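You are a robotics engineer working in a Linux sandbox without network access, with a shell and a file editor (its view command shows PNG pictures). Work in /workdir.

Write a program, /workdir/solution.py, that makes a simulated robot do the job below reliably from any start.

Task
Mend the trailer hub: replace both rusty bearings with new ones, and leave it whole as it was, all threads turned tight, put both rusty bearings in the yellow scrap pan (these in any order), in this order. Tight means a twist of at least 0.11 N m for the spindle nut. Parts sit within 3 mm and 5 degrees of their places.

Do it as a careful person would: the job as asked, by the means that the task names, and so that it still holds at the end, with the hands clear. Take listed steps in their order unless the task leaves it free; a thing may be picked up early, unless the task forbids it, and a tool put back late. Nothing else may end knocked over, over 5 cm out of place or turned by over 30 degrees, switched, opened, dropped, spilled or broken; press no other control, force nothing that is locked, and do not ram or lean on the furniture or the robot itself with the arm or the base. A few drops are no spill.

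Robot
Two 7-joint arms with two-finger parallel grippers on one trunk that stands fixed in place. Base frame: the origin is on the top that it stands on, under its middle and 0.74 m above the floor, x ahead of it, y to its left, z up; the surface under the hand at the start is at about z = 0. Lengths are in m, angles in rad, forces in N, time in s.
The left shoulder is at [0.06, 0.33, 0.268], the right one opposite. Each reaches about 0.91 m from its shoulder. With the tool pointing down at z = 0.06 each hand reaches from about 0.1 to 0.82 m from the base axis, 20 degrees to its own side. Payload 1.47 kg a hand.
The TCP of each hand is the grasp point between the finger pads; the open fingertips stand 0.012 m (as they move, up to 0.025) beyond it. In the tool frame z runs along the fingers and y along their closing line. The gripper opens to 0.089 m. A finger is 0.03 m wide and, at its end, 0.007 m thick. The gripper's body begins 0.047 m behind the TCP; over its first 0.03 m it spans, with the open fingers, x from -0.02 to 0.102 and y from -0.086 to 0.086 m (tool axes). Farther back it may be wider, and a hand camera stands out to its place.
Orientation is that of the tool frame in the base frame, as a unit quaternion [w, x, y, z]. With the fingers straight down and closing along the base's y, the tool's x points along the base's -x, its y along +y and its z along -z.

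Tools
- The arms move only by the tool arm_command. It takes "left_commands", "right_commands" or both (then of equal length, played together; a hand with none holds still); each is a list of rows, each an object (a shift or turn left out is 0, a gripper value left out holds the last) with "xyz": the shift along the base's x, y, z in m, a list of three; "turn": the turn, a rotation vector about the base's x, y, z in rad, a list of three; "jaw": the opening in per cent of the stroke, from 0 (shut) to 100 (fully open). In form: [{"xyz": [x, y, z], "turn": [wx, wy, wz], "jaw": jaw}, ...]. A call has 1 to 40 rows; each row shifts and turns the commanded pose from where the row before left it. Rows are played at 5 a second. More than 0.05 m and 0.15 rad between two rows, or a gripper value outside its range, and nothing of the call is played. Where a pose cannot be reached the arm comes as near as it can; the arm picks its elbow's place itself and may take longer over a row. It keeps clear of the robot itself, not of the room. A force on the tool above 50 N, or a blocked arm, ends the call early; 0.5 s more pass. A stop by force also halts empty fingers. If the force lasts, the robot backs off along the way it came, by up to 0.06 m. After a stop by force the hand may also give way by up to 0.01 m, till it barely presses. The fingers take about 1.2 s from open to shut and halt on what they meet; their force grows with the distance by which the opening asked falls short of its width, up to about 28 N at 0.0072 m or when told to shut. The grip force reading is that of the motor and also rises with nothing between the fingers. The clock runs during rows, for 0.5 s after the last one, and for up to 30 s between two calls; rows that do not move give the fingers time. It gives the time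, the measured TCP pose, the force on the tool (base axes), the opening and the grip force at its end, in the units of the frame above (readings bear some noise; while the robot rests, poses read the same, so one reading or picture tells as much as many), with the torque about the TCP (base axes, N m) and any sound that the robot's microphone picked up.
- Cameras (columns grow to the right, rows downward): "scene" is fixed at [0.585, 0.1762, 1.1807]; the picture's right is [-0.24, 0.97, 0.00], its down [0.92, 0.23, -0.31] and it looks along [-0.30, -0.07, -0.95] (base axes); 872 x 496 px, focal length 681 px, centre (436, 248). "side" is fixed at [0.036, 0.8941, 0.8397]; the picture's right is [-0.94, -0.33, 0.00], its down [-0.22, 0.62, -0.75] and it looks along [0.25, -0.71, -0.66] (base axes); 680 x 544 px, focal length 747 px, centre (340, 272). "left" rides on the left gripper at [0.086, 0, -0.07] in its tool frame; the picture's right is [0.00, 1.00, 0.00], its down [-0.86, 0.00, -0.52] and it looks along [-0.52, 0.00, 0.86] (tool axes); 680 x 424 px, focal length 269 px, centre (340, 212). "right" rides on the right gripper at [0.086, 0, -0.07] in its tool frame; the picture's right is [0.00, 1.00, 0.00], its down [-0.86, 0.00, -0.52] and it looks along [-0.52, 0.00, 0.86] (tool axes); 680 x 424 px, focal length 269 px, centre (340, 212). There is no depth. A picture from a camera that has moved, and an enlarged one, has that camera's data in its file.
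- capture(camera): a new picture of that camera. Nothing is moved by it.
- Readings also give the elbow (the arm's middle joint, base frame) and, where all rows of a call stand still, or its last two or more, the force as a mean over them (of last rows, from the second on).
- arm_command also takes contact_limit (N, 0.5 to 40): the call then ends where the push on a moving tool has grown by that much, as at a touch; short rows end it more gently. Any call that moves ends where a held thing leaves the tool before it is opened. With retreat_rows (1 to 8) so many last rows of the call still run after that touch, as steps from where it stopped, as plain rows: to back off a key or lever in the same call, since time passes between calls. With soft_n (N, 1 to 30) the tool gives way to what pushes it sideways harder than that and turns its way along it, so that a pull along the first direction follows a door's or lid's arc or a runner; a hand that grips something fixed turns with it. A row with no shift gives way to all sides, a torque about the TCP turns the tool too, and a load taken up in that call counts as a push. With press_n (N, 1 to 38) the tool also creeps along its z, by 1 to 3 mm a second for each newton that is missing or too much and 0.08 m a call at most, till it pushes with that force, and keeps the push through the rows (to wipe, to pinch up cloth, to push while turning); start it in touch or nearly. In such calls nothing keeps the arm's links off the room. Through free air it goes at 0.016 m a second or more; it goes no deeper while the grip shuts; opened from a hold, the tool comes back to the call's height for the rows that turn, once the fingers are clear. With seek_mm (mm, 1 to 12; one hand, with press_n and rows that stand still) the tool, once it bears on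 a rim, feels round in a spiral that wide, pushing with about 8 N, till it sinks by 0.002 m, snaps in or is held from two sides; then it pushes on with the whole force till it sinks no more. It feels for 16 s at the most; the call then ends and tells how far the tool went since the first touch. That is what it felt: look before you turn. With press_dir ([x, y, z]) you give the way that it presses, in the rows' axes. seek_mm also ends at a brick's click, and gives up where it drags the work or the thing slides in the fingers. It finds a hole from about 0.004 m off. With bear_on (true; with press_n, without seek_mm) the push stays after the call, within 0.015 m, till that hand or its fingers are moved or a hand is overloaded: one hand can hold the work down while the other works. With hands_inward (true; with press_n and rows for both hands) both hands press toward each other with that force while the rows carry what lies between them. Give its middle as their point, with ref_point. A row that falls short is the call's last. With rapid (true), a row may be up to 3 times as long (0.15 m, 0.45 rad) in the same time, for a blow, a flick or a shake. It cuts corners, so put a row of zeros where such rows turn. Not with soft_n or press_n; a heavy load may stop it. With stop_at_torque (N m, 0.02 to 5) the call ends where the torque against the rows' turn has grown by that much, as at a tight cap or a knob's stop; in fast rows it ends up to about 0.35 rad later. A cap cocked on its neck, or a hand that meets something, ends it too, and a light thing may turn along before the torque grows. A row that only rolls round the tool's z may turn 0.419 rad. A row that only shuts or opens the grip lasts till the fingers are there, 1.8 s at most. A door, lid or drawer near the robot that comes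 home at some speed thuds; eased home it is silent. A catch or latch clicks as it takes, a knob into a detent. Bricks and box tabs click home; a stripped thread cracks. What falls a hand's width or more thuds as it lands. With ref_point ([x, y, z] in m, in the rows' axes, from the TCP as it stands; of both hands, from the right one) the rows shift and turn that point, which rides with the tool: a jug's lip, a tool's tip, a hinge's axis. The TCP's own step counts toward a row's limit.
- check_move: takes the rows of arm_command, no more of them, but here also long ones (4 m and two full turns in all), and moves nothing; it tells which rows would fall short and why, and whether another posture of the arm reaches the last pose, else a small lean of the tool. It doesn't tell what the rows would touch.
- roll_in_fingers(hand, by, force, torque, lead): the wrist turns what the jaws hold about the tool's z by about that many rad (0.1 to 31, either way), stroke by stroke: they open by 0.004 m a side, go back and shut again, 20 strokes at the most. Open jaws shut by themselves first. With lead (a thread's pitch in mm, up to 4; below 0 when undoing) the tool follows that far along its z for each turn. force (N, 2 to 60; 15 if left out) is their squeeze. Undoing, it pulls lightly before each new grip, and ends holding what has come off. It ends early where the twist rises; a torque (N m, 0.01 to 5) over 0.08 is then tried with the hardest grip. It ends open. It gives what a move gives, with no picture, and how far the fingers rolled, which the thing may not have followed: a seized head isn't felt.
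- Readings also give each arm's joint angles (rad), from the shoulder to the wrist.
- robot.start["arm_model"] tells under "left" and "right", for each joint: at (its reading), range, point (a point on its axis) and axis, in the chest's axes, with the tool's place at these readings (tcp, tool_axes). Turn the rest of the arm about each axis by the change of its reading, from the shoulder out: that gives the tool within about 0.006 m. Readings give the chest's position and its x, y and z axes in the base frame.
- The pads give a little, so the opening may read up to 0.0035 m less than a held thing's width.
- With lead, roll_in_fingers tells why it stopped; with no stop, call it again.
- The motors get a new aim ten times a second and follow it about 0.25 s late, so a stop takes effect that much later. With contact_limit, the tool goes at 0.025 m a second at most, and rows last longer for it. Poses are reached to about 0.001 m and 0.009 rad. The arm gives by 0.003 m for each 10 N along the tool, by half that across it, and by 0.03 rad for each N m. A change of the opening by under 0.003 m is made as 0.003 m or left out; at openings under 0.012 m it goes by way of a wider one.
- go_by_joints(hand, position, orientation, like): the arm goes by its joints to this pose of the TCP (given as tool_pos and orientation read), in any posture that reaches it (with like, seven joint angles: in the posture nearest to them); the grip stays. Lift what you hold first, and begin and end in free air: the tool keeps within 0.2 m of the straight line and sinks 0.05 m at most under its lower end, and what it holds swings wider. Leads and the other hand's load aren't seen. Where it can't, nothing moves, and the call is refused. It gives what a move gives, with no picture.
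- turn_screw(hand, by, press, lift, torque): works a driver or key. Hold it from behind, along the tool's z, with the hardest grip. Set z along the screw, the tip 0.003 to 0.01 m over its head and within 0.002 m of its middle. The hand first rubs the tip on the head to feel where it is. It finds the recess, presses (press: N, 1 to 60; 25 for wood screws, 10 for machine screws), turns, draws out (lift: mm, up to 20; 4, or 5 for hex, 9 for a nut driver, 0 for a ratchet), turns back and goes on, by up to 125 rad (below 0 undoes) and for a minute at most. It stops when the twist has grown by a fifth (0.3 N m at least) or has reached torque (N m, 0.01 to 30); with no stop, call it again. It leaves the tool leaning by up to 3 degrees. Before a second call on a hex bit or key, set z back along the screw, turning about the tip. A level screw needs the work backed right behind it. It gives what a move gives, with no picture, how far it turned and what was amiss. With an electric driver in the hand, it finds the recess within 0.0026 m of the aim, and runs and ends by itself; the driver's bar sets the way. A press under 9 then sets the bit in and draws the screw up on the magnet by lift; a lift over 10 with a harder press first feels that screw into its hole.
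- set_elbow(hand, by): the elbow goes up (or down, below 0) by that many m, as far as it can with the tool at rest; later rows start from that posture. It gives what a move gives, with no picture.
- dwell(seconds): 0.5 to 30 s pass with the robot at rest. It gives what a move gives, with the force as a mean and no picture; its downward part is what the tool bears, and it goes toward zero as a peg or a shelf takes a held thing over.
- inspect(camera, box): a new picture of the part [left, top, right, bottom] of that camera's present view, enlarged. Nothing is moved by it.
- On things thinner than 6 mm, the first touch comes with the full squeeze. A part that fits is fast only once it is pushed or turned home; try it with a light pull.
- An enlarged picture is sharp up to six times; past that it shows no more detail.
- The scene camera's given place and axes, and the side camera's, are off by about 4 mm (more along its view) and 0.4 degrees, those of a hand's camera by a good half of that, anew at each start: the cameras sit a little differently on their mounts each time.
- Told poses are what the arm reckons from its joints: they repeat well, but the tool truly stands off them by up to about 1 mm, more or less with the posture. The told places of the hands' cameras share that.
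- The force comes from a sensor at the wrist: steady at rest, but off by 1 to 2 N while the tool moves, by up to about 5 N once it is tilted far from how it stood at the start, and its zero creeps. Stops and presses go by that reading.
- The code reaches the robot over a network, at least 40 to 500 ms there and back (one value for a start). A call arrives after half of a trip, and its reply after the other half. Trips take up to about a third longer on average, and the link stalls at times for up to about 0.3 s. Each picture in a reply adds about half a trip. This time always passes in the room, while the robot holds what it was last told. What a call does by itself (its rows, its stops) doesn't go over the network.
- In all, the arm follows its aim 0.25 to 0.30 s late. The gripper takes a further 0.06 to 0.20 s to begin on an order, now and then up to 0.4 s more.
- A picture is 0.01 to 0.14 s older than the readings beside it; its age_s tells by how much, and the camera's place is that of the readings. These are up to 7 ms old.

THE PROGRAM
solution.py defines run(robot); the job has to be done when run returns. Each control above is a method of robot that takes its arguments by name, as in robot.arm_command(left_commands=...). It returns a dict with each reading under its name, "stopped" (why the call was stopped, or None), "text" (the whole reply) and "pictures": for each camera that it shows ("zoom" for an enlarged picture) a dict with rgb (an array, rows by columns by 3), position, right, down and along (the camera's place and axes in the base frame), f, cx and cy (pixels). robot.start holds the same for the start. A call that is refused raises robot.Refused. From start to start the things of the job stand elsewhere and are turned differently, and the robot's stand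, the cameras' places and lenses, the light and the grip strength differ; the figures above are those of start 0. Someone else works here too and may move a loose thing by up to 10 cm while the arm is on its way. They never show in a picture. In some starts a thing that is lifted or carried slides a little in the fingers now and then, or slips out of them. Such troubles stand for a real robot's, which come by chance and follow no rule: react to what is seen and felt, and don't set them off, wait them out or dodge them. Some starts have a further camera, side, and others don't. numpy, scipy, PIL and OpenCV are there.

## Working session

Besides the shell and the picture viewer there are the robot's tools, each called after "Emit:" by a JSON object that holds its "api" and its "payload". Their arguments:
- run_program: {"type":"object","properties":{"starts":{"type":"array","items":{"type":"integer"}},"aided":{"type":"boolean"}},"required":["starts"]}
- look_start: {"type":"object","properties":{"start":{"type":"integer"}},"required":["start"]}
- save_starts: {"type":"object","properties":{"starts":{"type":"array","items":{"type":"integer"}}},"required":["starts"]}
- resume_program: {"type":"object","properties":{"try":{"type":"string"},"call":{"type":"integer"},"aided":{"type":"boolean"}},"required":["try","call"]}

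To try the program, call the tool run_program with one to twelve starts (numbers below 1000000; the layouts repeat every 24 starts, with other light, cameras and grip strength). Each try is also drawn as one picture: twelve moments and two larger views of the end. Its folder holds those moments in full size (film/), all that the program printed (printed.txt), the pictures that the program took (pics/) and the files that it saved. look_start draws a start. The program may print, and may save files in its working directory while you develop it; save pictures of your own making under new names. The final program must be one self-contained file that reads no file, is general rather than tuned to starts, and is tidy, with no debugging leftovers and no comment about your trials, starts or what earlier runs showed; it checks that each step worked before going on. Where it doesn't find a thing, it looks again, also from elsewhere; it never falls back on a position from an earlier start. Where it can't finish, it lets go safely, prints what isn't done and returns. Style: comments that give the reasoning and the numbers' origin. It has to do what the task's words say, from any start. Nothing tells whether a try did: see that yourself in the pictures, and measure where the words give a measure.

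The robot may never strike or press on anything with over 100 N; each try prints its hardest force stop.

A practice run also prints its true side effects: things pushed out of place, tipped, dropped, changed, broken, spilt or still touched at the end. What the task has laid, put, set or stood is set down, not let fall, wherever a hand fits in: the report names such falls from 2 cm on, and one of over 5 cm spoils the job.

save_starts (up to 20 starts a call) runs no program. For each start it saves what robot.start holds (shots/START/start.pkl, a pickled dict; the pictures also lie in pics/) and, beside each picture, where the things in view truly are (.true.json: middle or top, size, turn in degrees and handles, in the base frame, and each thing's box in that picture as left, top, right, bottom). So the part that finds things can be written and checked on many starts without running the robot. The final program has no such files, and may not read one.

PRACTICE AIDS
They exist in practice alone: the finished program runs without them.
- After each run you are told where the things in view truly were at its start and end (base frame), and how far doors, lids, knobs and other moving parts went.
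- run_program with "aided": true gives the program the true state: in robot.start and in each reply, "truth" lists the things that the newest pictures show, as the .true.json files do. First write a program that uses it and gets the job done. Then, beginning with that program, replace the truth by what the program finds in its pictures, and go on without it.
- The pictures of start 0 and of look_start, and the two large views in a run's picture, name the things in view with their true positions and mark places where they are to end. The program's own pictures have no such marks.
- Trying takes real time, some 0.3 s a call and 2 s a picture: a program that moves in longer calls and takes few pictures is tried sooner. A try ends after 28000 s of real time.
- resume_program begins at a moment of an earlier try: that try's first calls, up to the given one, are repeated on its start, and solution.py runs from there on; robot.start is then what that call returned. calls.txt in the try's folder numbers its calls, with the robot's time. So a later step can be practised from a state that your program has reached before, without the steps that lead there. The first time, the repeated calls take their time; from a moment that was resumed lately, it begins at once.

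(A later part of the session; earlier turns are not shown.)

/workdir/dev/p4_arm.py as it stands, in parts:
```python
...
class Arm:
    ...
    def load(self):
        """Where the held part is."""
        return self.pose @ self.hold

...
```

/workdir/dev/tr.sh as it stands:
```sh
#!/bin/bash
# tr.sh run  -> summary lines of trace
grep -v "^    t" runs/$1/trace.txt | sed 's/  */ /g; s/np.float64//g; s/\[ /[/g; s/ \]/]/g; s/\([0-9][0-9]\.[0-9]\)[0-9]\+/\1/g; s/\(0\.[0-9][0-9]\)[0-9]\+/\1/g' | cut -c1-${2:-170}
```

```bash
cd /workdir; for s in 35 28 34 1 30; do echo "=== $s"; grep -n -i "stop" runs/027_start$s/trace.txt | grep -v -i "contact_limit\|contact limit\|touch\|torque" | cut -c1-420 | head; done; ls runs/027_start35; head -30 runs/027_start35/calls.txt
```

```text
=== 35
40:    t114/120 l n37 d[-251.5 -518.2 -313.1] w-2.13   -> [ 254.8 -145.8  123.8] hd0.58 F[ 0.  -0.1  0. ] T-0.01 w88.8 j[ 0.3  0.5  1.   1.9 -0.5  1.  -1.1] ['stops so far: 1, the hardest at 94 N']
41:    t115/121 l n3 d[ -2.3  20.3 -11.3] w0.00  [8] -> [ 252.9 -125.6  112.7] hd0.58 F[ 0.2 -0.3  0.1] T-0.01 w88.8 j[ 0.3  0.5  1.   2.  -0.4  1.  -1.1] ['stops so far: 1, the hardest at 94 N']
45:    t134/160 l n40 d[158.7 689.3 280.1] w2.43   -> [412.6 562.4 393.6] hd3.01 F[-0.3 -0.3  0.3] T-0.01 w88.8 j[-0.8 -0.2  0.2  1.7  0.   1.6 -0.7] ['stops so far: 1, the hardest at 94 N']
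46:    t135/161 l n3 d[ 8.4 36.3  7.2] w0.13   -> [420.4 598.3 400.8] hd3.14 F[ 0.1 -0.2  0.2] T0.0 w88.8 j[-0.8 -0.1  0.2  1.6  0.   1.6 -0.7] ['stops so far: 1, the hardest at 94 N']
59:    t152/195 l n40 d[-231.4 -664.4 -249.9] w-0.85   -> [188.4 -67.2 148.2] hd2.28 F[-0.3  0.1  0.4] T0.01 w88.8 j[-0.1 -1.2  1.3  2.5  1.3  1.1 -0.5] ['stops so far: 1, the hardest at 94 N']
60:    t156/197 l n9 d[ -48.7 -139.9  -54. ] w-0.17   -> [ 139.8 -207.    94.4] hd2.10 F[ 0.  -0.1  0.7] T0.0 w88.8 j[ 0.7  0.4  0.7  2.2 -1.   0.4  1.2] ['stops so far: 1, the hardest at 94 N']
61:    t156/198 l n1 d[ 0.4  1.  -4.3] w0.00  [8] -> [ 140.7 -205.5   89.9] hd2.10 F[ 0.  -0.3  0.6] T0.0 w88.8 j[ 0.7  0.4  0.7  2.2 -1.   0.4  1.2] ['stops so far: 1, the hardest at 94 N']
67:    t166/206 l n40 d[230.7 665.4 262.9] w0.83   -> [372.7 459.7 352. ] hd2.95 F[0.2 0.  0.2] T-0.01 w88.8 j[ 0.1 -0.5 -0.4  2.1 -0.1  1.5 -0.4] ['stops so far: 1, the hardest at 94 N']
68:    t168/207 l n9 d[ 48.6 140.1  47.2] w0.18   -> [421.4 599.4 398.4] hd3.14 F[ 0.1 -0.3  0. ] T0.0 w88.8 j[ 0.  -0.1 -0.6  1.6 -0.1  1.6 -0.6] ['stops so far: 1, the hardest at 94 N']
97:    t226/315 l n35 d[-142.1 -600.4 -124.4] w-1.04   -> [280.4  -3.2 274.3] hd2.09 F[ 0.  -0.1  0. ] T0.0 w88.8 j[ 0.6 -0.3  0.4  2.2  0.1  1.2 -0.1] ['stops so far: 1, the hardest at 94 N']
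=== 28
265:    t634/714 l n23 d[ -34.1 -353.4 -159.9] w0.69   -> [525.7 -50.4 308. ] hd-3.14 F[-1.2  1.1  0.2] T-0.05 w86.0 j[ 1.3  0.2 -0.6  1.7 -0.2  1.   0.8] ['stops so far: 1, the hardest at 50 N']
266:    t635/715 l n1 d[-0.1  2.4 -7.6] w0.00  [8] -> [525.5 -47.3 300.6] hd-3.14 F[-1.5  1.2  0.2] T-0.05 w86.0 j[ 1.3  0.2 -0.6  1.7 -0.2  0.9  0.8] ['stops so far: 1, the hardest at 50 N']
267:    t644/720 l n37 d[-105.5  647.3   99.4] w-0.01   -> [419.4 598.2 399. ] hd-3.14 F[-1.2  1.3  0.5] T0.0 w86.0 j[ 1.1 -0.6 -1.2  1.6 -0.6  1.7 -0.2] ['stops so far: 1, the hardest at 50 N']
269:    t649/723 r n19 d[-262.9   54.  -131.5] w-1.03   -> [ 157.  -545.5  266.7] hd2.09 F[0.3 0.3 0.9] T0.01 w88.7 j[-0.7 -0.6 -0.4  2.4 -0.2  1.6  0.1] ['stops so far: 1, the hardest at 50 N']
270:    t650/724 r n1 d[-0.1 -0.8 -7.9] w0.00  [8] -> [ 157.2 -546.5  259.2] hd2.09 F[0.2 0.  0.8] T0.0 w88.7 j[-0.7 -0.6 -0.4  2.4 -0.2  1.6  0.1] ['stops so far: 1, the hardest at 50 N']
271:    t658/732 r n19 d[262.8 -53.5 140.8] w1.03   -> [ 419.7 -599.7  400.1] hd-3.14 F[0.  0.3 0.5] T0.01 w88.7 j[-0.3 -0.1 -0.3  1.6 -0.   1.6 -0.6] ['stops so far: 1, the hardest at 50 N']
273:    t663/735 l n19 d[-262.5  -56.5 -131.4] w1.03   -> [157.2 542.3 267.5] hd-2.09 F[-1.3  1.2  0.4] T0.08 w86.0 j[ 0.1 -1.  -0.8  2.4 -0.5  1.8  0.6] ['stops so far: 1, the hardest at 50 N']
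274:    t664/736 l n1 d[-0.3 -0.6 -8.7] w0.00  [8] -> [156.9 541.6 258.3] hd-2.09 F[-1.2  0.9  0.3] T0.09 w86.0 j[ 0.1 -1.  -0.8  2.4 -0.5  1.8  0.6] ['stops so far: 1, the hardest at 50 N']
277:    t671/742 l n15 d[  55.7 -190.8 -121.7] w-0.00   -> [212.4 351.7 136.6] hd-2.09 F[-1.6  1.3  0.4] T0.1 w86.0 j[ 0.2 -1.1 -0.6  3.  -0.3  1.4  1. ] ['stops so far: 1, the hardest at 50 N']
278:    t672/743 l n2 d[  0.2  -0.9 -11. ] w0.00  [8] -> [212.6 350.5 125.2] hd-2.09 F[-1.3  1.1  0.6] T0.09 w86.0 j[ 0.2 -1.1 -0.6  3.  -0.3  1.3  1. ] ['stops so far: 1, the hardest at 50 N']
=== 34
93:    t217/303 l n13 d[  0.    0.  -25.1] w0.00  [4] -> [340.8  17.8  53.6] hd2.61 F[-0.4 -0.2  0.4] T0.0 w58.4 j[-1.2 -0.4  2.   2.4  0.6  0.7 -0.1] ["stopped in row 10 (left hand): the force on the tool changed by as much as was asked; the commanded pose now lies on the row's line, as far along as t"]
221:    t424/604 l n13 d[  0.    0.  -25.2] w0.00  [4] -> [341.1  97.8  43.5] hd2.36 F[-0.4 -0.3  0.4] T0.0 w30.0 j[-0.6  0.1  1.3  2.6 -0.3  0.5  0.1] ["stopped in row 10 (left hand): the force on the tool changed by as much as was asked; the commanded pose now lies on the row's line, as far along as t"]
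233:    t445/624 l n22 d[-305.4 -127.  -141.2] w-0.17   -> [237.7 245.4 207. ] hd2.72 F[0.1 0.2 0.1] T0.0 w45.2 j[-0.3 -1.2  0.6  2.8  0.5  1.5 -0.6] ['stops so far: 1, the hardest at 60 N']
234:    t446/624 l n1 d[ 0.4  5.6 -7. ] w0.00  [8] -> [237.5 251.3 200. ] hd2.72 F[-0.2 -0.1  0.3] T0.01 w45.2 j[-0.3 -1.2  0.5  2.8  0.5  1.5 -0.6] ['stops so far: 1, the hardest at 60 N']
237:    t451/632 l n4 d[ 1.4 -0.6  9. ] w-0.10   -> [239.5 251.1 209.3] hd2.62 F[-0.2  0.   0.1] T0.0 w45.2 j[-0.3 -1.2  0.5  2.8  0.5  1.5 -0.7] ['stops so far: 1, the hardest at 60 N']
238:    t452/633 l n3 d[ -0.6  -0.4 -20.8] w0.00  [8] -> [238.5 250.2 188.8] hd2.63 F[-0.2  0.   0. ] T0.01 w45.2 j[-0.3 -1.3  0.6  2.9  0.5  1.5 -0.7] ['stops so far: 1, the hardest at 60 N']
239:    t454/633 l n1 d[0 0 0] w0.00 51.0  -> [238.5 250.2 189. ] hd2.63 F[-0.2  0.   0. ] T0.0 w51.2 j[-0.3 -1.3  0.6  2.9  0.5  1.5 -0.7] ['stops so far: 1, the hardest at 60 N']
240:    t455/634 l n5 d[  0.4   0.5 -15.5] w-0.01  [8] -> [239.  251.  172.3] hd2.62 F[-0.3  0.1 -0.1] T0.01 w51.2 j[-0.3 -1.3  0.6  2.9  0.6  1.4 -0.7] ['stops so far: 1, the hardest at 60 N']
241:    t456/635 l n1 d[-0.1 -0.3  1. ] w0.00  [10] -> [239.2 251.2 173.6] hd2.62 F[-0.3  0.   0. ] T0.0 w51.2 j[-0.3 -1.2  0.6  2.9  0.6  1.4 -0.7] ['stops so far: 1, the hardest at 60 N']
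242:    t457/636 l n1 d[-0.2 -0.2 -0.1] w0.00  [10] -> [238.8 250.1 173.4] hd2.62 F[-0.4  0.   0.2] T0.0 w51.2 j[-0.3 -1.3  0.6  2.9  0.6  1.4 -0.7] ['stops so far: 1, the hardest at 60 N']
=== 1
69:    t180/220 l n3 d[ 0.   0.  41.2] w0.00   -> [375.2 313.3 342.5] hd3.00 F[ 0.1 -0.9  0. ] T-0.08 w88.7 j[-1.2  0.4  1.4  1.6 -0.   2.2  0.2] ['the left wrist leant on something, up to 34 N', 'stops so far: 2', 'stopped in row 3 (left hand): the arm was blocked; the commanded pose is now the measured one']
71:    t185/223 l n13 d[-143.4  -62.2 -111.4] w-0.33   -> [240.9 251.3 221.5] hd2.62 F[ 0.4 -0.1  0.2] T-0.01 w88.7 j[-0.6 -1.4  0.6  2.8  0.6  1.7 -0.9] ['the left wrist leant on something, up to 8 N', 'stops so far: 3']
72:    t186/223 l n2 d[ -0.6  -0.5 -12.1] w0.00  [8] -> [240.9 251.3 209.4] hd2.62 F[0.2 0.  0. ] T-0.01 w88.7 j[-0.6 -1.4  0.6  2.8  0.6  1.7 -0.9] ['stops so far: 3']
73:    t187/224 l n1 d[0 0 0] w0.00 73.7  -> [240.6 251.4 210.3] hd2.62 F[ 0.2  0.  -0.1] T0.0 w73.9 j[-0.6 -1.4  0.6  2.8  0.6  1.7 -0.9] ['stops so far: 3']
74:    t189/225 l n5 d[ -0.3  -0.6 -15.9] w0.00  [8] -> [239.6 250.3 194.2] hd2.62 F[ 0.3 -0.2  0.1] T0.0 w73.9 j[-0.5 -1.4  0.7  2.8  0.7  1.6 -0.9] ['stops so far: 3']
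75:    t190/226 l n1 d[0.4 0.3 0.1] w0.00  [10] -> [240.  250.8 194. ] hd2.62 F[ 0.2 -0.1  0. ] T0.0 w73.9 j[-0.5 -1.4  0.7  2.8  0.7  1.6 -0.9] ['stops so far: 3']
76:    t191/226 l n1 d[0.2 0.  0.2] w-0.00  [10] -> [240.  250.8 194. ] hd2.62 F[ 0.3 -0.2  0. ] T0.0 w73.9 j[-0.5 -1.4  0.7  2.8  0.7  1.6 -0.9] ['stops so far: 3']
77:    t192/227 l n1 d[0.2 0.  0.2] w-0.00  [10] -> [240.  250.8 194. ] hd2.62 F[ 0.3 -0.2  0. ] T0.0 w73.9 j[-0.5 -1.4  0.7  2.8  0.7  1.6 -0.9] ['stops so far: 3']
78:    t195/229 l n13 d[  0.3   0.  -38.9] w0.00  [6] -> [240.9 250.6 155.1] hd2.62 F[ 0.2 -0.2  0.2] T0.0 w73.9 j[-0.5 -1.4  0.8  2.9  0.8  1.6 -0.9] ['stops so far: 3']
79:    t196/230 l n3 d[0 0 0] w0.00   -> [241.  250.6 155.2] hd2.62 F[ 0.2 -0.2  0.2] T-0.01 w73.9 j[-0.5 -1.4  0.8  2.9  0.8  1.6 -0.9] ['stops so far: 3']
=== 30
153:    t300/387 l n37 d[-216.6 -546.2 -318. ] w-0.66   -> [ 298.5 -191.6  113.2] hd2.11 F[ 0.2 -0.5 -0.5] T0.0 w88.8 j[ 0.4  0.4  0.8  2.1 -0.8  0.4  0.7] ['stops so far: 1, the hardest at 50 N']
154:    t301/387 l n1 d[ 0.   2.5 -8.7] w0.00  [8] -> [ 298.  -188.9  104.6] hd2.11 F[ 0.3 -0.5 -0.4] T-0.01 w88.8 j[ 0.4  0.4  0.8  2.1 -0.8  0.4  0.7] ['stops so far: 1, the hardest at 50 N']
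156:    t306/391 l n21 d[27.9 -6.7  2.7] w1.92   -> [ 327.1 -196.4  106.2] hd-2.10 F[ 0.1  0.2 -0.9] T-0.02 w88.8 j[ 0.5  0.5  0.6  1.9 -0.1  0.7  2.1] ['stops so far: 1, the hardest at 50 N']
160:    t322/408 l n40 d[ 82.1 703.8 266.5] w-0.91   -> [411.  507.  371.8] hd-3.02 F[-0.5 -0.4 -0.3] T0.0 w88.8 j[-0.2 -0.3 -0.2  1.9 -0.   1.5 -0.3] ['stops so far: 1, the hardest at 50 N']
161:    t324/409 l n6 d[10.8 92.6 27.3] w-0.12   -> [421.5 599.  398.7] hd3.14 F[-0.4 -0.3 -0.5] T-0.01 w88.8 j[-0.3 -0.1 -0.3  1.6 -0.   1.6 -0.6] ['stops so far: 1, the hardest at 50 N']
164:    t332/416 l n31 d[-138.2 -425.6 -258.8] w-0.52   -> [283.6 172.1 138.7] hd2.62 F[-0.2 -0.3  0.1] T0.0 w88.8 j[ 0.2 -0.6  0.4  2.8  0.3  0.9 -0.1] ['stops so far: 1, the hardest at 50 N']
165:    t333/417 l n1 d[-0.3  1.3 -8.8] w0.00  [8] -> [283.3 173.9 129.8] hd2.62 F[-0.1 -0.3  0.2] T0.0 w88.8 j[ 0.2 -0.6  0.4  2.8  0.3  0.9 -0.1] ['stops so far: 1, the hardest at 50 N']
167:    t337/420 l n12 d[  0.  -24.2  -3.1] w-1.04   -> [284.1 149.6 127.2] hd1.57 F[-0.5  0.1  0.4] T-0.02 w88.8 j[ 0.4 -0.3  0.5  2.6 -0.1  1.  -0.8] ['stops so far: 1, the hardest at 50 N']
174:    t349/432 l n33 d[135.9 450.4 272.8] w1.55   -> [420.8 600.5 398.9] hd-3.14 F[-0.2 -0.5 -0.3] T-0.01 w88.8 j[-0.3 -0.1 -0.3  1.6 -0.   1.6 -0.6] ['stops so far: 1, the hardest at 50 N']
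182:    t365/453 l n40 d[-180.5 -689.7 -222.3] w-1.20   -> [241.9 -91.3 176.7] hd1.92 F[-0.1  0.  -0.8] T0.01 w88.8 j[ 0.4 -0.2  0.7  2.4  0.5  0.6 -0.4] ['stops so far: 1, the hardest at 50 N']
calls.txt
film
film.png
pics
printed.txt
solution.py
trace.txt
1 0.1 s capture
2 0.2 s capture
3 0.3 s check_move
4 6.9 s arm_command
5 7.0 s check_move
6 13.6 s arm_command
7 18.8 s arm_command
8 18.9 s capture
9 19.0 s check_move
10 24.2 s arm_command
11 29.4 s arm_command
12 29.5 s capture
13 44.2 s arm_command
14 45.5 s arm_command
15 45.6 s inspect
16 49.5 s arm_command
17 49.6 s inspect
18 53.6 s arm_command
19 53.6 s inspect
20 54.4 s check_move
21 61.5 s arm_command
22 67.1 s arm_command
23 68.1 s arm_command
24 68.1 s inspect
25 72.1 s arm_command
26 72.1 s inspect
27 76.8 s arm_command
28 76.8 s inspect
29 79.1 s capture
30 79.3 s check_move
```

```bash
cd /workdir; dev/tr.sh 027_start35 200 | head -80
```

```text
STEP finding the hub, the board and the pan
FIXTURE PLATE [0.24 0.25 -0.] -0.00
FIXTURE BOARD [0.28 -0.00 0.] -0.00
FIXTURE PAN [0.54 -0.27 0.] -0.00
FIXTURE LEAFLET [0.52 0.22 -0.] -0.11
CALIBRATED right [279.3 -0.99 0.04] 0.0 [-1.796 0.6 4.218 -1.823 -0.38 0.56] 0.75
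CALIBRATED left [240.1 250.3 -0.03] 0.00 [0.56 1.056 -2.326 1.576 1.504 0.65] 0.66
 TRUTH new blue bearing (0.25, -0.12, 0.02) -29.0 0
 TRUTH new blue bearing (0.16, -0.23, 0.01) 76.0 36
 TRUTH hub body (0.24, 0.25, 0.1) -90.0 0
 TRUTH dust cap (0.24, 0.25, 0.14) -90.0 0
 TRUTH yellow scrap pan inside (0.54, -0.27, 0.00) -90.0 None
 TRUTH axle stand (0.24, 0.25, 0.08) -90.0 0
 TRUTH hub board (0.28, 0.0, 0.00) -90.0 0
 TRUTH hub leaflet (0.55, 0.22, 0.13) -97.0 0
STEP finding the new inner bearing
 SIGHTING new inner bearing False [252.5 -125.4 32.4] 0.05 0.64
 CHOSE left [0.25 -0.12 0.11] yaw 2.09 tilt 0.0 cost 0.5
 JOINTS left [0.50 0.39 0.43] [-0.55 -0.17 0.40 1.651 -0.02 1.518 -0.63]
 CHOSE left [0.25 -0.12 0.11] yaw 0.52 tilt 0.0 cost 0.21
EXAMINED new inner bearing [252.5 -125.4 32.4] [254.3 -127.3 25.8] tilt 0.00 score 0.76 rust 0.0
 TRUTH yellow scrap pan (0.54, -0.27, 0.01) -90.0 0
STEP finding the new outer bearing
 SIGHTING new outer bearing False [192.9 110.6 39.1] 1.27 0.37
 SIGHTING new outer bearing False [22.8 -15.1 21.6] 1.16 0.38
 SIGHTING new outer bearing False [192.9 110.5 39.3] 1.27 0.36
 SIGHTING new outer bearing False [183.3 151.2 36.9] 1.26 0.34
 SIGHTING new outer bearing False [22.9 1.541 21.6] 1.16 0.29
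 SIGHTING new outer bearing False [204.2 179.1 45.7] 1.63 0.29
 SIGHTING new outer bearing False [204.2 179.1 45.7] 1.51 0.29
 SIGHTING new outer bearing False [155.8 -232.9 16.3] 0.67 0.62
 check left [0.15 -0.23 0.09] 1.57 0.0 left hand would fall short: row 37, 38 (row 37: the arm would meet the other arm; short by 0.01 m and 0.01 rad; no clear posture reaches the last pose from here;
 check left [0.15 -0.23 0.09] 2.09 0.0 left hand would fall short: row 37, 38 (row 37: the arm would meet the other arm; short by 0.01 m and 0.01 rad; no clear posture reaches the last pose from here;
 check left [0.15 -0.23 0.09] 1.05 0.0 left hand would fall short: row 37, 38 (row 37: the arm would meet the other arm; short by 0.00 m and 0.01 rad; no clear posture reaches the last pose from here;
 CHOSE left [0.14 -0.20 0.09] yaw 2.09 tilt 0.4 cost 0.92
 check left [0.17 -0.22 0.09] -2.62 0.3 left hand would fall short: row 4, 5, 6, 7, 8, 9, 10, 11, 12, 13, 14, 15 (row 4: the arm would meet the other arm; short by 0.00 m and 0.12 rad; another posture
 check left [0.13 -0.23 0.09] -0.0 0.3 left hand would fall short: row 4, 5, 6, 7, 8, 9, 10, 11, 12, 13, 14, 15, 16, 17, 18, 19 (row 4: the arm would meet the other arm; short by 0.00 m and 0.08 rad; 
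 check left [0.13 -0.22 0.09] -0.52 0.3 left hand would fall short: row 6, 7, 8, 9, 10, 11, 12, 13, 14, 15, 16, 17, 18, 19, 20, 21, 22, 23 (row 6: the arm would meet the other arm; short by 0.00 m and
 check left [0.13 -0.24 0.09] 0.52 0.3 left hand would fall short: row 3, 4, 5, 6, 7, 8, 9, 10, 11, 12, 13, 14, 15 (row 3: the arm would meet the other arm; short by 0.00 m and 0.08 rad; no clear post
 check left [0.15 -0.25 0.09] 1.57 0.3 left hand would fall short: row 2, 3, 4, 5, 6, 7, 8 (row 2: the arm would meet the other arm; short by 0.00 m and 0.05 rad; no clear posture reaches the last pos
 SIGHTING new outer bearing False [279.3 179.1 45.5] 1.63 0.32
 SIGHTING new outer bearing False [279.3 179.1 45.5] 1.51 0.32
 SIGHTING new outer bearing False [203.7 140.1 35.5] 1.6 0.26
 SIGHTING new outer bearing False [610.1 68.7 20.6] 1.6 0.37
 SIGHTING new outer bearing False [619.8 24.5 18.2] 1.53 0.36
 SIGHTING new outer bearing False [359.1 122.4 37.6] 1.57 0.34
 SIGHTING new outer bearing False [359.1 122.4 37.6] 1.57 0.34
 SIGHTING new outer bearing False [605.4 26.5 20.2] 1.53 0.33
 SIGHTING new outer bearing False [613.5 -4.077 20.9] 1.66 0.29
 SIGHTING new outer bearing False [613.5 -4.078 20.9] 1.48 0.29
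 SIGHTING new outer bearing False [155.6 -233.0 16.1] 0.67 0.64
 SIGHTING new outer bearing False [157.1 -231.8 20.1] 0.68 0.64
 SIGHTING new outer bearing False [155.5 -233.0 15.8] 0.67 0.64
 SIGHTING new outer bearing False [139.5 -237.4 14.7] 1.7 0.4
 SIGHTING new outer bearing False [192.8 110.6 39.1] 1.27 0.38
 SIGHTING new outer bearing False [281.3 179.1 45.2] 1.63 0.28
 SIGHTING new outer bearing False [281.3 179.1 45.2] 1.51 0.28
 SIGHTING new outer bearing False [369.9 110.9 39.5] 1.31 0.45
 SIGHTING new outer bearing False [614.9 109.3 20.7] 1.54 0.38
 SIGHTING new outer bearing False [614.9 109.3 20.7] 1.6 0.38
 SIGHTING new outer bearing False [614.9 109.1 20.7] 1.54 0.37
 SIGHTING new outer bearing False [614.9 109.0 20.6] 1.6 0.36
 SIGHTING new outer bearing False [186.4 314.9 46.5] 1.27 0.33
 SIGHTING new outer bearing False [368.4 328.4 35.5] 1.4 0.32
 SIGHTING new outer bearing False [505.1 -321.9 26.0] 1.24 0.31
 SIGHTING new outer bearing False [614.9 109.5 20.7] 1.6 0.42
 SIGHTING new outer bearing False [614.9 109.3 20.6] 1.54 0.41
 CHOSE left [0.27 -0.00 0.27] yaw 2.09 tilt 0.0 cost 0.5
 SIGHTING new outer bearing True [293.1 174.0 46.1] 1.66 0.29
 CHOSE left [0.29 0.17 0.12] yaw 2.62 tilt 0.0 cost 0.02
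 CHOSE left [0.29 0.15 0.12] yaw 1.57 tilt 0.3 cost 0.36
EXAMINED new outer bearing [293.1 174.0 46.1] [281.1 186.9 25.4] tilt 0.76 score 0.07 rust 0.0
 CHOSE left [0.12 -0.00 0.27] yaw 1.57 tilt 0.0 cost 0.0
 CHOSE left [0.23 -0.15 0.25] yaw 2.09 tilt 0.4 cost 0.4
 SIGHTING new outer bearing True [159.5 -232.9 16.0] 0.77 0.42
 SIGHTING new outer bearing True [161.5 -232.4 21.7] 0.79 0.41
 SIGHTING new outer bearing True [206.6 -134.2 40.4] 1.38 0.38
 CHOSE left [0.20 -0.13 0.12] yaw 2.09 tilt 0.0 cost 0.0
 CHOSE left [0.20 -0.13 0.12] yaw 0.52 tilt 0.0 cost 0.18
EXAMINED new outer bearing [206.6 -134.2 40.4] [216.9 -145.5 66.0] tilt 0.26 score 0.07 rust 0.0
```

```bash
cd /workdir; sed -n 30,46p runs/027_start35/trace.txt | cut -c1-330; cat runs/027_start35/printed.txt; echo; for s in 28 34 1 30; do echo "=== $s"; n=$(grep -n "stops so far" runs/027_start$s/trace.txt | head -1 | cut -d: -f1); sed -n "$((n-4)),$((n+1))p" runs/027_start$s/trace.txt | cut -c1-330; done
```

```text
STEP finding the new inner bearing
    t85/92 l n25 d[178.6 348.6 185. ] w-1.09   -> [419.1 599.4 399.5] hd-3.14 F[ 0.3 -0.1  0.1] T0.0 w88.8 j[-0.7 -0.1  0.1  1.6  0.   1.6 -0.6] 
  SIGHTING new inner bearing False [ 252.543 -125.467   32.488] 0.05 0.64
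  CHOSE left [ 0.253 -0.125  0.112] yaw 2.09 tilt 0.0 cost 0.5
    t97/109 l n40 d[-158.2 -688.6 -265.5] w-1.00   -> [259.7 -89.4 134.1] hd2.15 F[ 0.2 -0.1  0.2] T0.0 w88.8 j[-0.8 -0.4  1.8  2.2  0.4  0.9 -0.2] 
    t98/109 l n3 d[ -8.3 -36.2 -14.4] w-0.05   -> [ 250.9 -125.3  119. ] hd2.10 F[0.3 0.1 0.2] T0.0 w88.8 j[-0.9 -0.5  2.   2.1  0.5  0.9 -0.3] 
    t99/110 l n1 d[ 1.6 -0.2 -6.5] w0.00  [8] -> [ 252.9 -125.4  112.5] hd2.10 F[0.2 0.  0.2] T0.0 w88.8 j[-0.9 -0.5  2.   2.1  0.6  0.9 -0.3] 
    t103/113 l n18 d[  0.    0.  267.5] w0.00   -> [ 252.6 -125.2  381. ] hd2.10 F[ 0.2 -0.1  0.1] T-0.01 w88.8 j[-0.8 -0.3  1.7  1.5  0.3  1.6 -0.1] 
  JOINTS left [0.504 0.393 0.435] [-0.555 -0.173  0.405  1.651 -0.023  1.518 -0.632]
  CHOSE left [ 0.253 -0.125  0.112] yaw 0.52 tilt 0.0 cost 0.21
    t114/120 l n37 d[-251.5 -518.2 -313.1] w-2.13   -> [ 254.8 -145.8  123.8] hd0.58 F[ 0.  -0.1  0. ] T-0.01 w88.8 j[ 0.3  0.5  1.   1.9 -0.5  1.  -1.1] ['stops so far: 1, the hardest at 94 N']
    t115/121 l n3 d[ -2.3  20.3 -11.3] w0.00  [8] -> [ 252.9 -125.6  112.7] hd0.58 F[ 0.2 -0.3  0.1] T-0.01 w88.8 j[ 0.3  0.5  1.   2.  -0.4  1.  -1.1] ['stops so far: 1, the hardest at 94 N']
EXAMINED new inner bearing [ 252.543 -125.467   32.488] [ 254.308 -127.351   25.829] tilt 0.001 score 0.76 rust 0.0
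      TRUTH yellow scrap pan (0.54, -0.27, 0.014) -90.0 0
STEP finding the new outer bearing
    t134/160 l n40 d[158.7 689.3 280.1] w2.43   -> [412.6 562.4 393.6] hd3.01 F[-0.3 -0.3  0.3] T-0.01 w88.8 j[-0.8 -0.2  0.2  1.7  0.   1.6 -0.7] ['stops so far: 1, the hardest at 94 N']
    t135/161 l n3 d[ 8.4 36.3  7.2] w0.13   -> [420.4 598.3 400.8] hd3.14 F[ 0.1 -0.2  0.2] T0.0 w88.8 j[-0.8 -0.1  0.2  1.6  0.   1.6 -0.7] ['stops so far: 1, the hardest at 94 N']
Giving up: the new outer bearing is not to be found.
Not done: finding the new outer bearing; taking the dust cap off; taking the spindle nut off; taking the washer off; taking the rusty outer bearing off; taking the hub body off; taking the spacer off; taking the rusty inner bearing off; fitting the new inner bearing; fitting the spacer; fitting the hub body; fitting the new outer bearing; fitting the washer; fitting the spindle nut; fitting the dust cap; putting the rusty inner bearing in the pan; putting the rusty outer bearing in the pan; drawing the hands back

=== 28
  SIGHTING new outer bearing True [556.762 -47.978  30.987] 1.36 0.4
    t626/709 l n6 d[ 0.   0.  79.1] w0.00   -> [570.4  82.4 380.2] hd2.09 F[-1.3  1.3  0.3] T0.03 w88.7 j[ 2.2 -0.5 -1.5  1.7 -0.3  1.1 -0.4] 
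  JOINTS left [0.56  0.305 0.469] [ 1.182 -0.312 -0.941  1.641 -0.244  1.311 -0.487]
  CHOSE left [ 0.526 -0.048  0.3  ] yaw 3.14 tilt 0.4 cost 4.37
    t634/714 l n23 d[ -34.1 -353.4 -159.9] w0.69   -> [525.7 -50.4 308. ] hd-3.14 F[-1.2  1.1  0.2] T-0.05 w86.0 j[ 1.3  0.2 -0.6  1.7 -0.2  1.   0.8] ['stops so far: 1, the hardest at 50 N']
    t635/715 l n1 d[-0.1  2.4 -7.6] w0.00  [8] -> [525.5 -47.3 300.6] hd-3.14 F[-1.5  1.2  0.2] T-0.05 w86.0 j[ 1.3  0.2 -0.6  1.7 -0.2  0.9  0.8] ['stops so far: 1, the hardest at 50 N']
=== 34
      TRUTH axle stand (0.239, 0.25, 0.085) -90.0 0
STEP taking the washer off
    t437/619 l n21 d[  0.    0.  301.2] w0.00   -> [340.6  98.5 378.8] hd2.36 F[-0.4 -0.1 -0.2] T0.0 w45.2 j[-1.4  0.6  2.4  2.  -0.4  1.6  0.3] 
  JOINTS left [0.543 0.378 0.35 ] [-0.902  0.037  0.89   1.67  -0.168  1.452 -0.239]
    t445/624 l n22 d[-305.4 -127.  -141.2] w-0.17   -> [237.7 245.4 207. ] hd2.72 F[0.1 0.2 0.1] T0.0 w45.2 j[-0.3 -1.2  0.6  2.8  0.5  1.5 -0.6] ['stops so far: 1, the hardest at 60 N']
    t446/624 l n1 d[ 0.4  5.6 -7. ] w0.00  [8] -> [237.5 251.3 200. ] hd2.72 F[-0.2 -0.1  0.3] T0.01 w45.2 j[-0.3 -1.2  0.5  2.8  0.5  1.5 -0.6] ['stops so far: 1, the hardest at 60 N']
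=== 1
STAND [240.318 250.834] 0.58 [('dust cap', np.float64(144.0), -0.0, 0.71)]
    t176/217 l n12 d[  0.    0.  166.1] w0.00   -> [239.5 250.6 378.9] hd2.73 F[ 0.3 -0.5  0.2] T-0.01 w88.7 j[-1.9  1.1  2.8  2.3 -0.3  1.9  0.6] 
  JOINTS left [0.377 0.313 0.339] [-1.201  0.387  1.391  1.646 -0.04   2.155  0.171]
  CHOSE left [0.24  0.251 0.155] yaw 2.62 tilt 0.0 cost 0.69
    t180/220 l n3 d[ 0.   0.  41.2] w0.00   -> [375.2 313.3 342.5] hd3.00 F[ 0.1 -0.9  0. ] T-0.08 w88.7 j[-1.2  0.4  1.4  1.6 -0.   2.2  0.2] ['the left wrist leant on something, up to 34 N', 'stops so far: 2', 'stopped in row 3 (left hand): the arm was blocked; the commanded pose is now the measured one']
  JOINTS left [0.384 0.313 0.333] [-1.14   0.349  1.304  1.642 -0.031  2.135  0.119]
=== 30
  SIGHTING new inner bearing True [ 314.113 -216.065   30.83 ] 0.18 0.57
    t290/381 l n9 d[  0.    0.  127.9] w0.00   -> [ 231.  -158.6  378.9] hd2.10 F[ 0.5 -0.5 -0.8] T-0.01 w88.8 j[-0.1 -0.5  1.1  1.9  0.5  1.1 -0.2] 
  JOINTS left [0.515 0.357 0.432] [-0.469 -0.202  0.312  1.714  0.161  1.435 -0.552]
  CHOSE left [ 0.299 -0.189  0.105] yaw 2.09 tilt 0.4 cost 0.4
    t300/387 l n37 d[-216.6 -546.2 -318. ] w-0.66   -> [ 298.5 -191.6  113.2] hd2.11 F[ 0.2 -0.5 -0.5] T0.0 w88.8 j[ 0.4  0.4  0.8  2.1 -0.8  0.4  0.7] ['stops so far: 1, the hardest at 50 N']
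    t301/387 l n1 d[ 0.   2.5 -8.7] w0.00  [8] -> [ 298.  -188.9  104.6] hd2.11 F[ 0.3 -0.5 -0.4] T-0.01 w88.8 j[ 0.4  0.4  0.8  2.1 -0.8  0.4  0.7] ['stops so far: 1, the hardest at 50 N']
```

```bash
cd /workdir; cat > /tmp/fk.py <<'E'
import pickle,numpy as np
from scipy.spatial.transform import Rotation as Ro
np.set_printoptions(precision=3,suppress=True,linewidth=200)
S=pickle.load(open('/workdir/shots/11/start.pkl','rb'))
M=S['arm_model']['left']
def fk(q,M=M):
    R=np.eye(3);t=np.zeros(3);pts=[]
    for a,p,ax,qq in zip(M['at'],M['point'],M['axis'],q):
        p=np.array(p);ax=np.array(ax)
        pts.append(R@p+t+[0,0,.268])
        r=Ro.from_rotvec(ax*(qq-a)).as_matrix()
        t=t+R@(p-r@p);R=R@r
    return np.array(pts),R@np.array(M['tcp'])+t+[0,0,.268],R@np.array(M['tool_axes']).T
if __name__=='__main__':
    print(M)
    for a,stop in (([-0.8,-0.3,1.7,1.5,0.3,1.6,-0.1],[-0.555,-0.173,0.405,1.651,-0.023,1.518,-0.632]),([-1.4,0.6,2.4,2.,-0.4,1.6,0.3],[-0.902,0.037,0.89,1.67,-0.168,1.452,-0.239]),([-1.9,1.1,2.8,2.3,-0.3,1.9,0.6],[-1.201,0.387,1.391,1.646,-0.04,2.155,0.171])):
        a=np.array(a);b=np.array([-0.6,-0.1,0,1.6,0,1.6,-0.64])
        print('stop',fk(stop)[1],fk(stop)[2][:,2],'\n',fk(stop)[0])
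        for t in np.linspace(0,1,9):
            p,tcp,R=fk(a+t*(b-a)); print(round(t,2),tcp,R[:,2],p[5],p[3])
E
python3 /tmp/fk.py; ls runs/027_start35/film; grep -n "go_by" runs/027_start{35,34,1,30,28}/calls.txt
```

```text
{'at': [1.51879, -0.69551, -0.77178, 1.88618, -0.47473, 1.77029, -2.36579], 'range': [[-3.05433, 3.05433], [-2.02458, 2.05949], [-3.05433, 3.05433], [-0.05236, 3.15905], [-3.05433, 3.05433], [-1.65806, 3.10669], [-3.05433, 3.05433]], 'point': [[0.06, 0.33, 0.0], [0.06, 0.33, 0.0], [0.0502, 0.5175, 0.225], [0.0883, 0.4905, 0.2491], [0.3429, 0.2902, 0.3847], [0.3429, 0.2902, 0.3847], [0.3973, 0.2371, 0.2877]], 'axis': [[0.0, 0.0, -1.0], [0.9986, 0.052, 0.0], [0.0333, -0.6399, -0.7677], [0.6879, 0.572, -0.4468], [-0.6996, 0.6864, -0.1984], [0.7002, 0.714, 0.0014], [-0.0012, -0.0008, 1.0]], 'slides': [False, False, False, False, False, False, False], 'tcp': [0.3974, 0.2372, 0.1379], 'tool_axes': [[-1.0, -0.0002, -0.0012], [-0.0002, 1.0, 0.0008], [0.0012, 0.0008, -1.0]]}
stop [0.504 0.394 0.435] [ 0.116  0.11  -0.987] 
 [[0.06  0.33  0.268]
 [0.06  0.33  0.268]
 [0.017 0.303 0.557]
 [0.069 0.311 0.565]
 [0.401 0.356 0.669]
 [0.401 0.356 0.669]
 [0.487 0.377 0.583]]
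0.0 [ 0.268 -0.117  0.383] [-0.002 -0.002 -1.   ] [ 0.222 -0.057  0.63 ] [0.033 0.227 0.546]
0.12 [ 0.346 -0.057  0.41 ] [ 0.045 -0.024 -0.999] [0.279 0.    0.652] [0.043 0.24  0.551]
0.25 [0.411 0.019 0.431] [ 0.083 -0.032 -0.996] [0.326 0.066 0.67 ] [0.052 0.254 0.556]
0.38 [0.461 0.107 0.446] [ 0.109 -0.029 -0.994] [0.363 0.14  0.683] [0.06  0.269 0.559]
0.5 [0.492 0.203 0.454] [ 0.121 -0.018 -0.992] [0.388 0.22  0.69 ] [0.067 0.284 0.562]
0.62 [0.505 0.302 0.455] [ 0.119 -0.004 -0.993] [0.4   0.301 0.691] [0.072 0.3   0.564]
0.75 [0.498 0.401 0.449] [ 0.103  0.01  -0.995] [0.398 0.382 0.687] [0.076 0.315 0.565]
0.88 [0.472 0.496 0.438] [ 0.074  0.02  -0.997] [0.384 0.46  0.678] [0.078 0.329 0.565]
1.0 [0.428 0.582 0.423] [ 0.034  0.024 -0.999] [0.357 0.533 0.666] [0.079 0.343 0.565]
stop [0.544 0.378 0.35 ] [-0.004  0.138 -0.99 ] 
 [[0.06  0.33  0.268]
 [0.06  0.33  0.268]
 [0.067 0.338 0.561]
 [0.119 0.339 0.56 ]
 [0.469 0.344 0.595]
 [0.469 0.344 0.595]
 [0.544 0.357 0.498]]
0.0 [0.343 0.102 0.369] [ 0.01  -0.001 -1.   ] [0.304 0.17  0.615] [0.118 0.455 0.532]
0.12 [0.387 0.132 0.321] [-0.145  0.041 -0.989] [0.377 0.181 0.574] [0.136 0.434 0.536]
0.25 [0.425 0.175 0.283] [-0.256  0.06  -0.965] [0.433 0.209 0.539] [0.148 0.414 0.54 ]
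0.38 [0.456 0.232 0.259] [-0.32   0.059 -0.946] [0.472 0.252 0.516] [0.152 0.396 0.543]
0.5 [0.479 0.299 0.256] [-0.335  0.045 -0.941] [0.492 0.306 0.513] [0.15  0.38  0.547]
0.62 [0.49  0.371 0.273] [-0.302  0.027 -0.953] [0.492 0.366 0.532] [0.142 0.367 0.552]
0.75 [0.488 0.445 0.311] [-0.225  0.014 -0.974] [0.471 0.427 0.568] [0.127 0.356 0.557]
0.88 [0.468 0.516 0.363] [-0.11   0.012 -0.994] [0.425 0.483 0.616] [0.106 0.348 0.562]
1.0 [0.428 0.582 0.423] [ 0.034  0.024 -0.999] [0.357 0.533 0.666] [0.079 0.343 0.565]
stop [0.378 0.313 0.339] [-0.701 -0.124 -0.702] 
 [[0.06  0.33  0.268]
 [0.06  0.33  0.268]
 [0.1   0.433 0.539]
 [0.151 0.423 0.536]
 [0.498 0.371 0.56 ]
 [0.498 0.371 0.56 ]
 [0.482 0.332 0.444]]
0.0 [0.227 0.261 0.379] [-0.016 -0.012 -1.   ] [0.188 0.327 0.626] [-0.     0.562  0.445]
0.12 [0.272 0.247 0.345] [-0.301 -0.07  -0.951] [0.302 0.325 0.589] [0.057 0.547 0.471]
0.25 [0.316 0.244 0.298] [-0.504 -0.103 -0.858] [0.392 0.324 0.532] [0.105 0.522 0.491]
0.38 [0.355 0.261 0.25 ] [-0.61  -0.134 -0.781] [0.453 0.338 0.476] [0.138 0.49  0.507]
0.5 [0.391 0.303 0.215] [-0.627 -0.164 -0.762] [0.488 0.371 0.445] [0.156 0.454 0.521]
0.62 [0.424 0.366 0.21 ] [-0.563 -0.172 -0.809] [0.5   0.416 0.452] [0.159 0.42  0.534]
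0.75 [0.448 0.44  0.246] [-0.423 -0.143 -0.895] [0.486 0.463 0.5  ] [0.146 0.388 0.547]
0.88 [0.454 0.514 0.321] [-0.217 -0.072 -0.973] [0.44  0.502 0.579] [0.119 0.361 0.558]
1.0 [0.428 0.582 0.423] [ 0.034  0.024 -0.999] [0.357 0.533 0.666] [0.079 0.343 0.565]
00_0s.png
01_24s.png
02_61s.png
03_103s.png
04_143s.png
05_186s.png
06_242s.png
07_307s.png
08_396s.png
09_556s.png
10_685s.png
11_843s.png
runs/027_start35/calls.txt:39:39 105.3 s go_by_joints
runs/027_start35/calls.txt:162:162 371.4 s go_by_joints
runs/027_start34/calls.txt:96:96 237.9 s go_by_joints
runs/027_start34/calls.txt:207:207 439.8 s go_by_joints
runs/027_start34/calls.txt:240:240 499.6 s go_by_joints
runs/027_start34/calls.txt:269:269 557.6 s go_by_joints
runs/027_start34/calls.txt:352:352 721.7 s go_by_joints
runs/027_start34/calls.txt:385:385 786.3 s go_by_joints
runs/027_start34/calls.txt:402:402 819.2 s go_by_joints
runs/027_start1/calls.txt:59:59 178.8 s go_by_joints
runs/027_start1/calls.txt:62:62 181.3 s go_by_joints
runs/027_start1/calls.txt:96:96 241.0 s go_by_joints
runs/027_start1/calls.txt:217:217 458.2 s go_by_joints
runs/027_start1/calls.txt:240:240 502.6 s go_by_joints
runs/027_start1/calls.txt:381:381 769.3 s go_by_joints
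runs/027_start1/calls.txt:416:416 839.4 s go_by_joints
runs/027_start1/calls.txt:512:512 1000.7 s go_by_joints
runs/027_start1/calls.txt:590:590 1153.3 s go_by_joints
runs/027_start1/calls.txt:620:620 1210.9 s go_by_joints
runs/027_start30/calls.txt:122:122 291.6 s go_by_joints
runs/027_start30/calls.txt:203:203 475.2 s go_by_joints
runs/027_start30/calls.txt:223:223 524.6 s go_by_joints
runs/027_start30/calls.txt:230:230 554.5 s go_by_joints
runs/027_start30/calls.txt:410:410 993.9 s go_by_joints
runs/027_start30/calls.txt:633:633 1565.0 s go_by_joints
runs/027_start28/calls.txt:184:184 466.2 s go_by_joints
runs/027_start28/calls.txt:198:198 495.4 s go_by_joints
runs/027_start28/calls.txt:252:252 628.3 s go_by_joints
runs/027_start28/calls.txt:296:296 738.7 s go_by_joints
```

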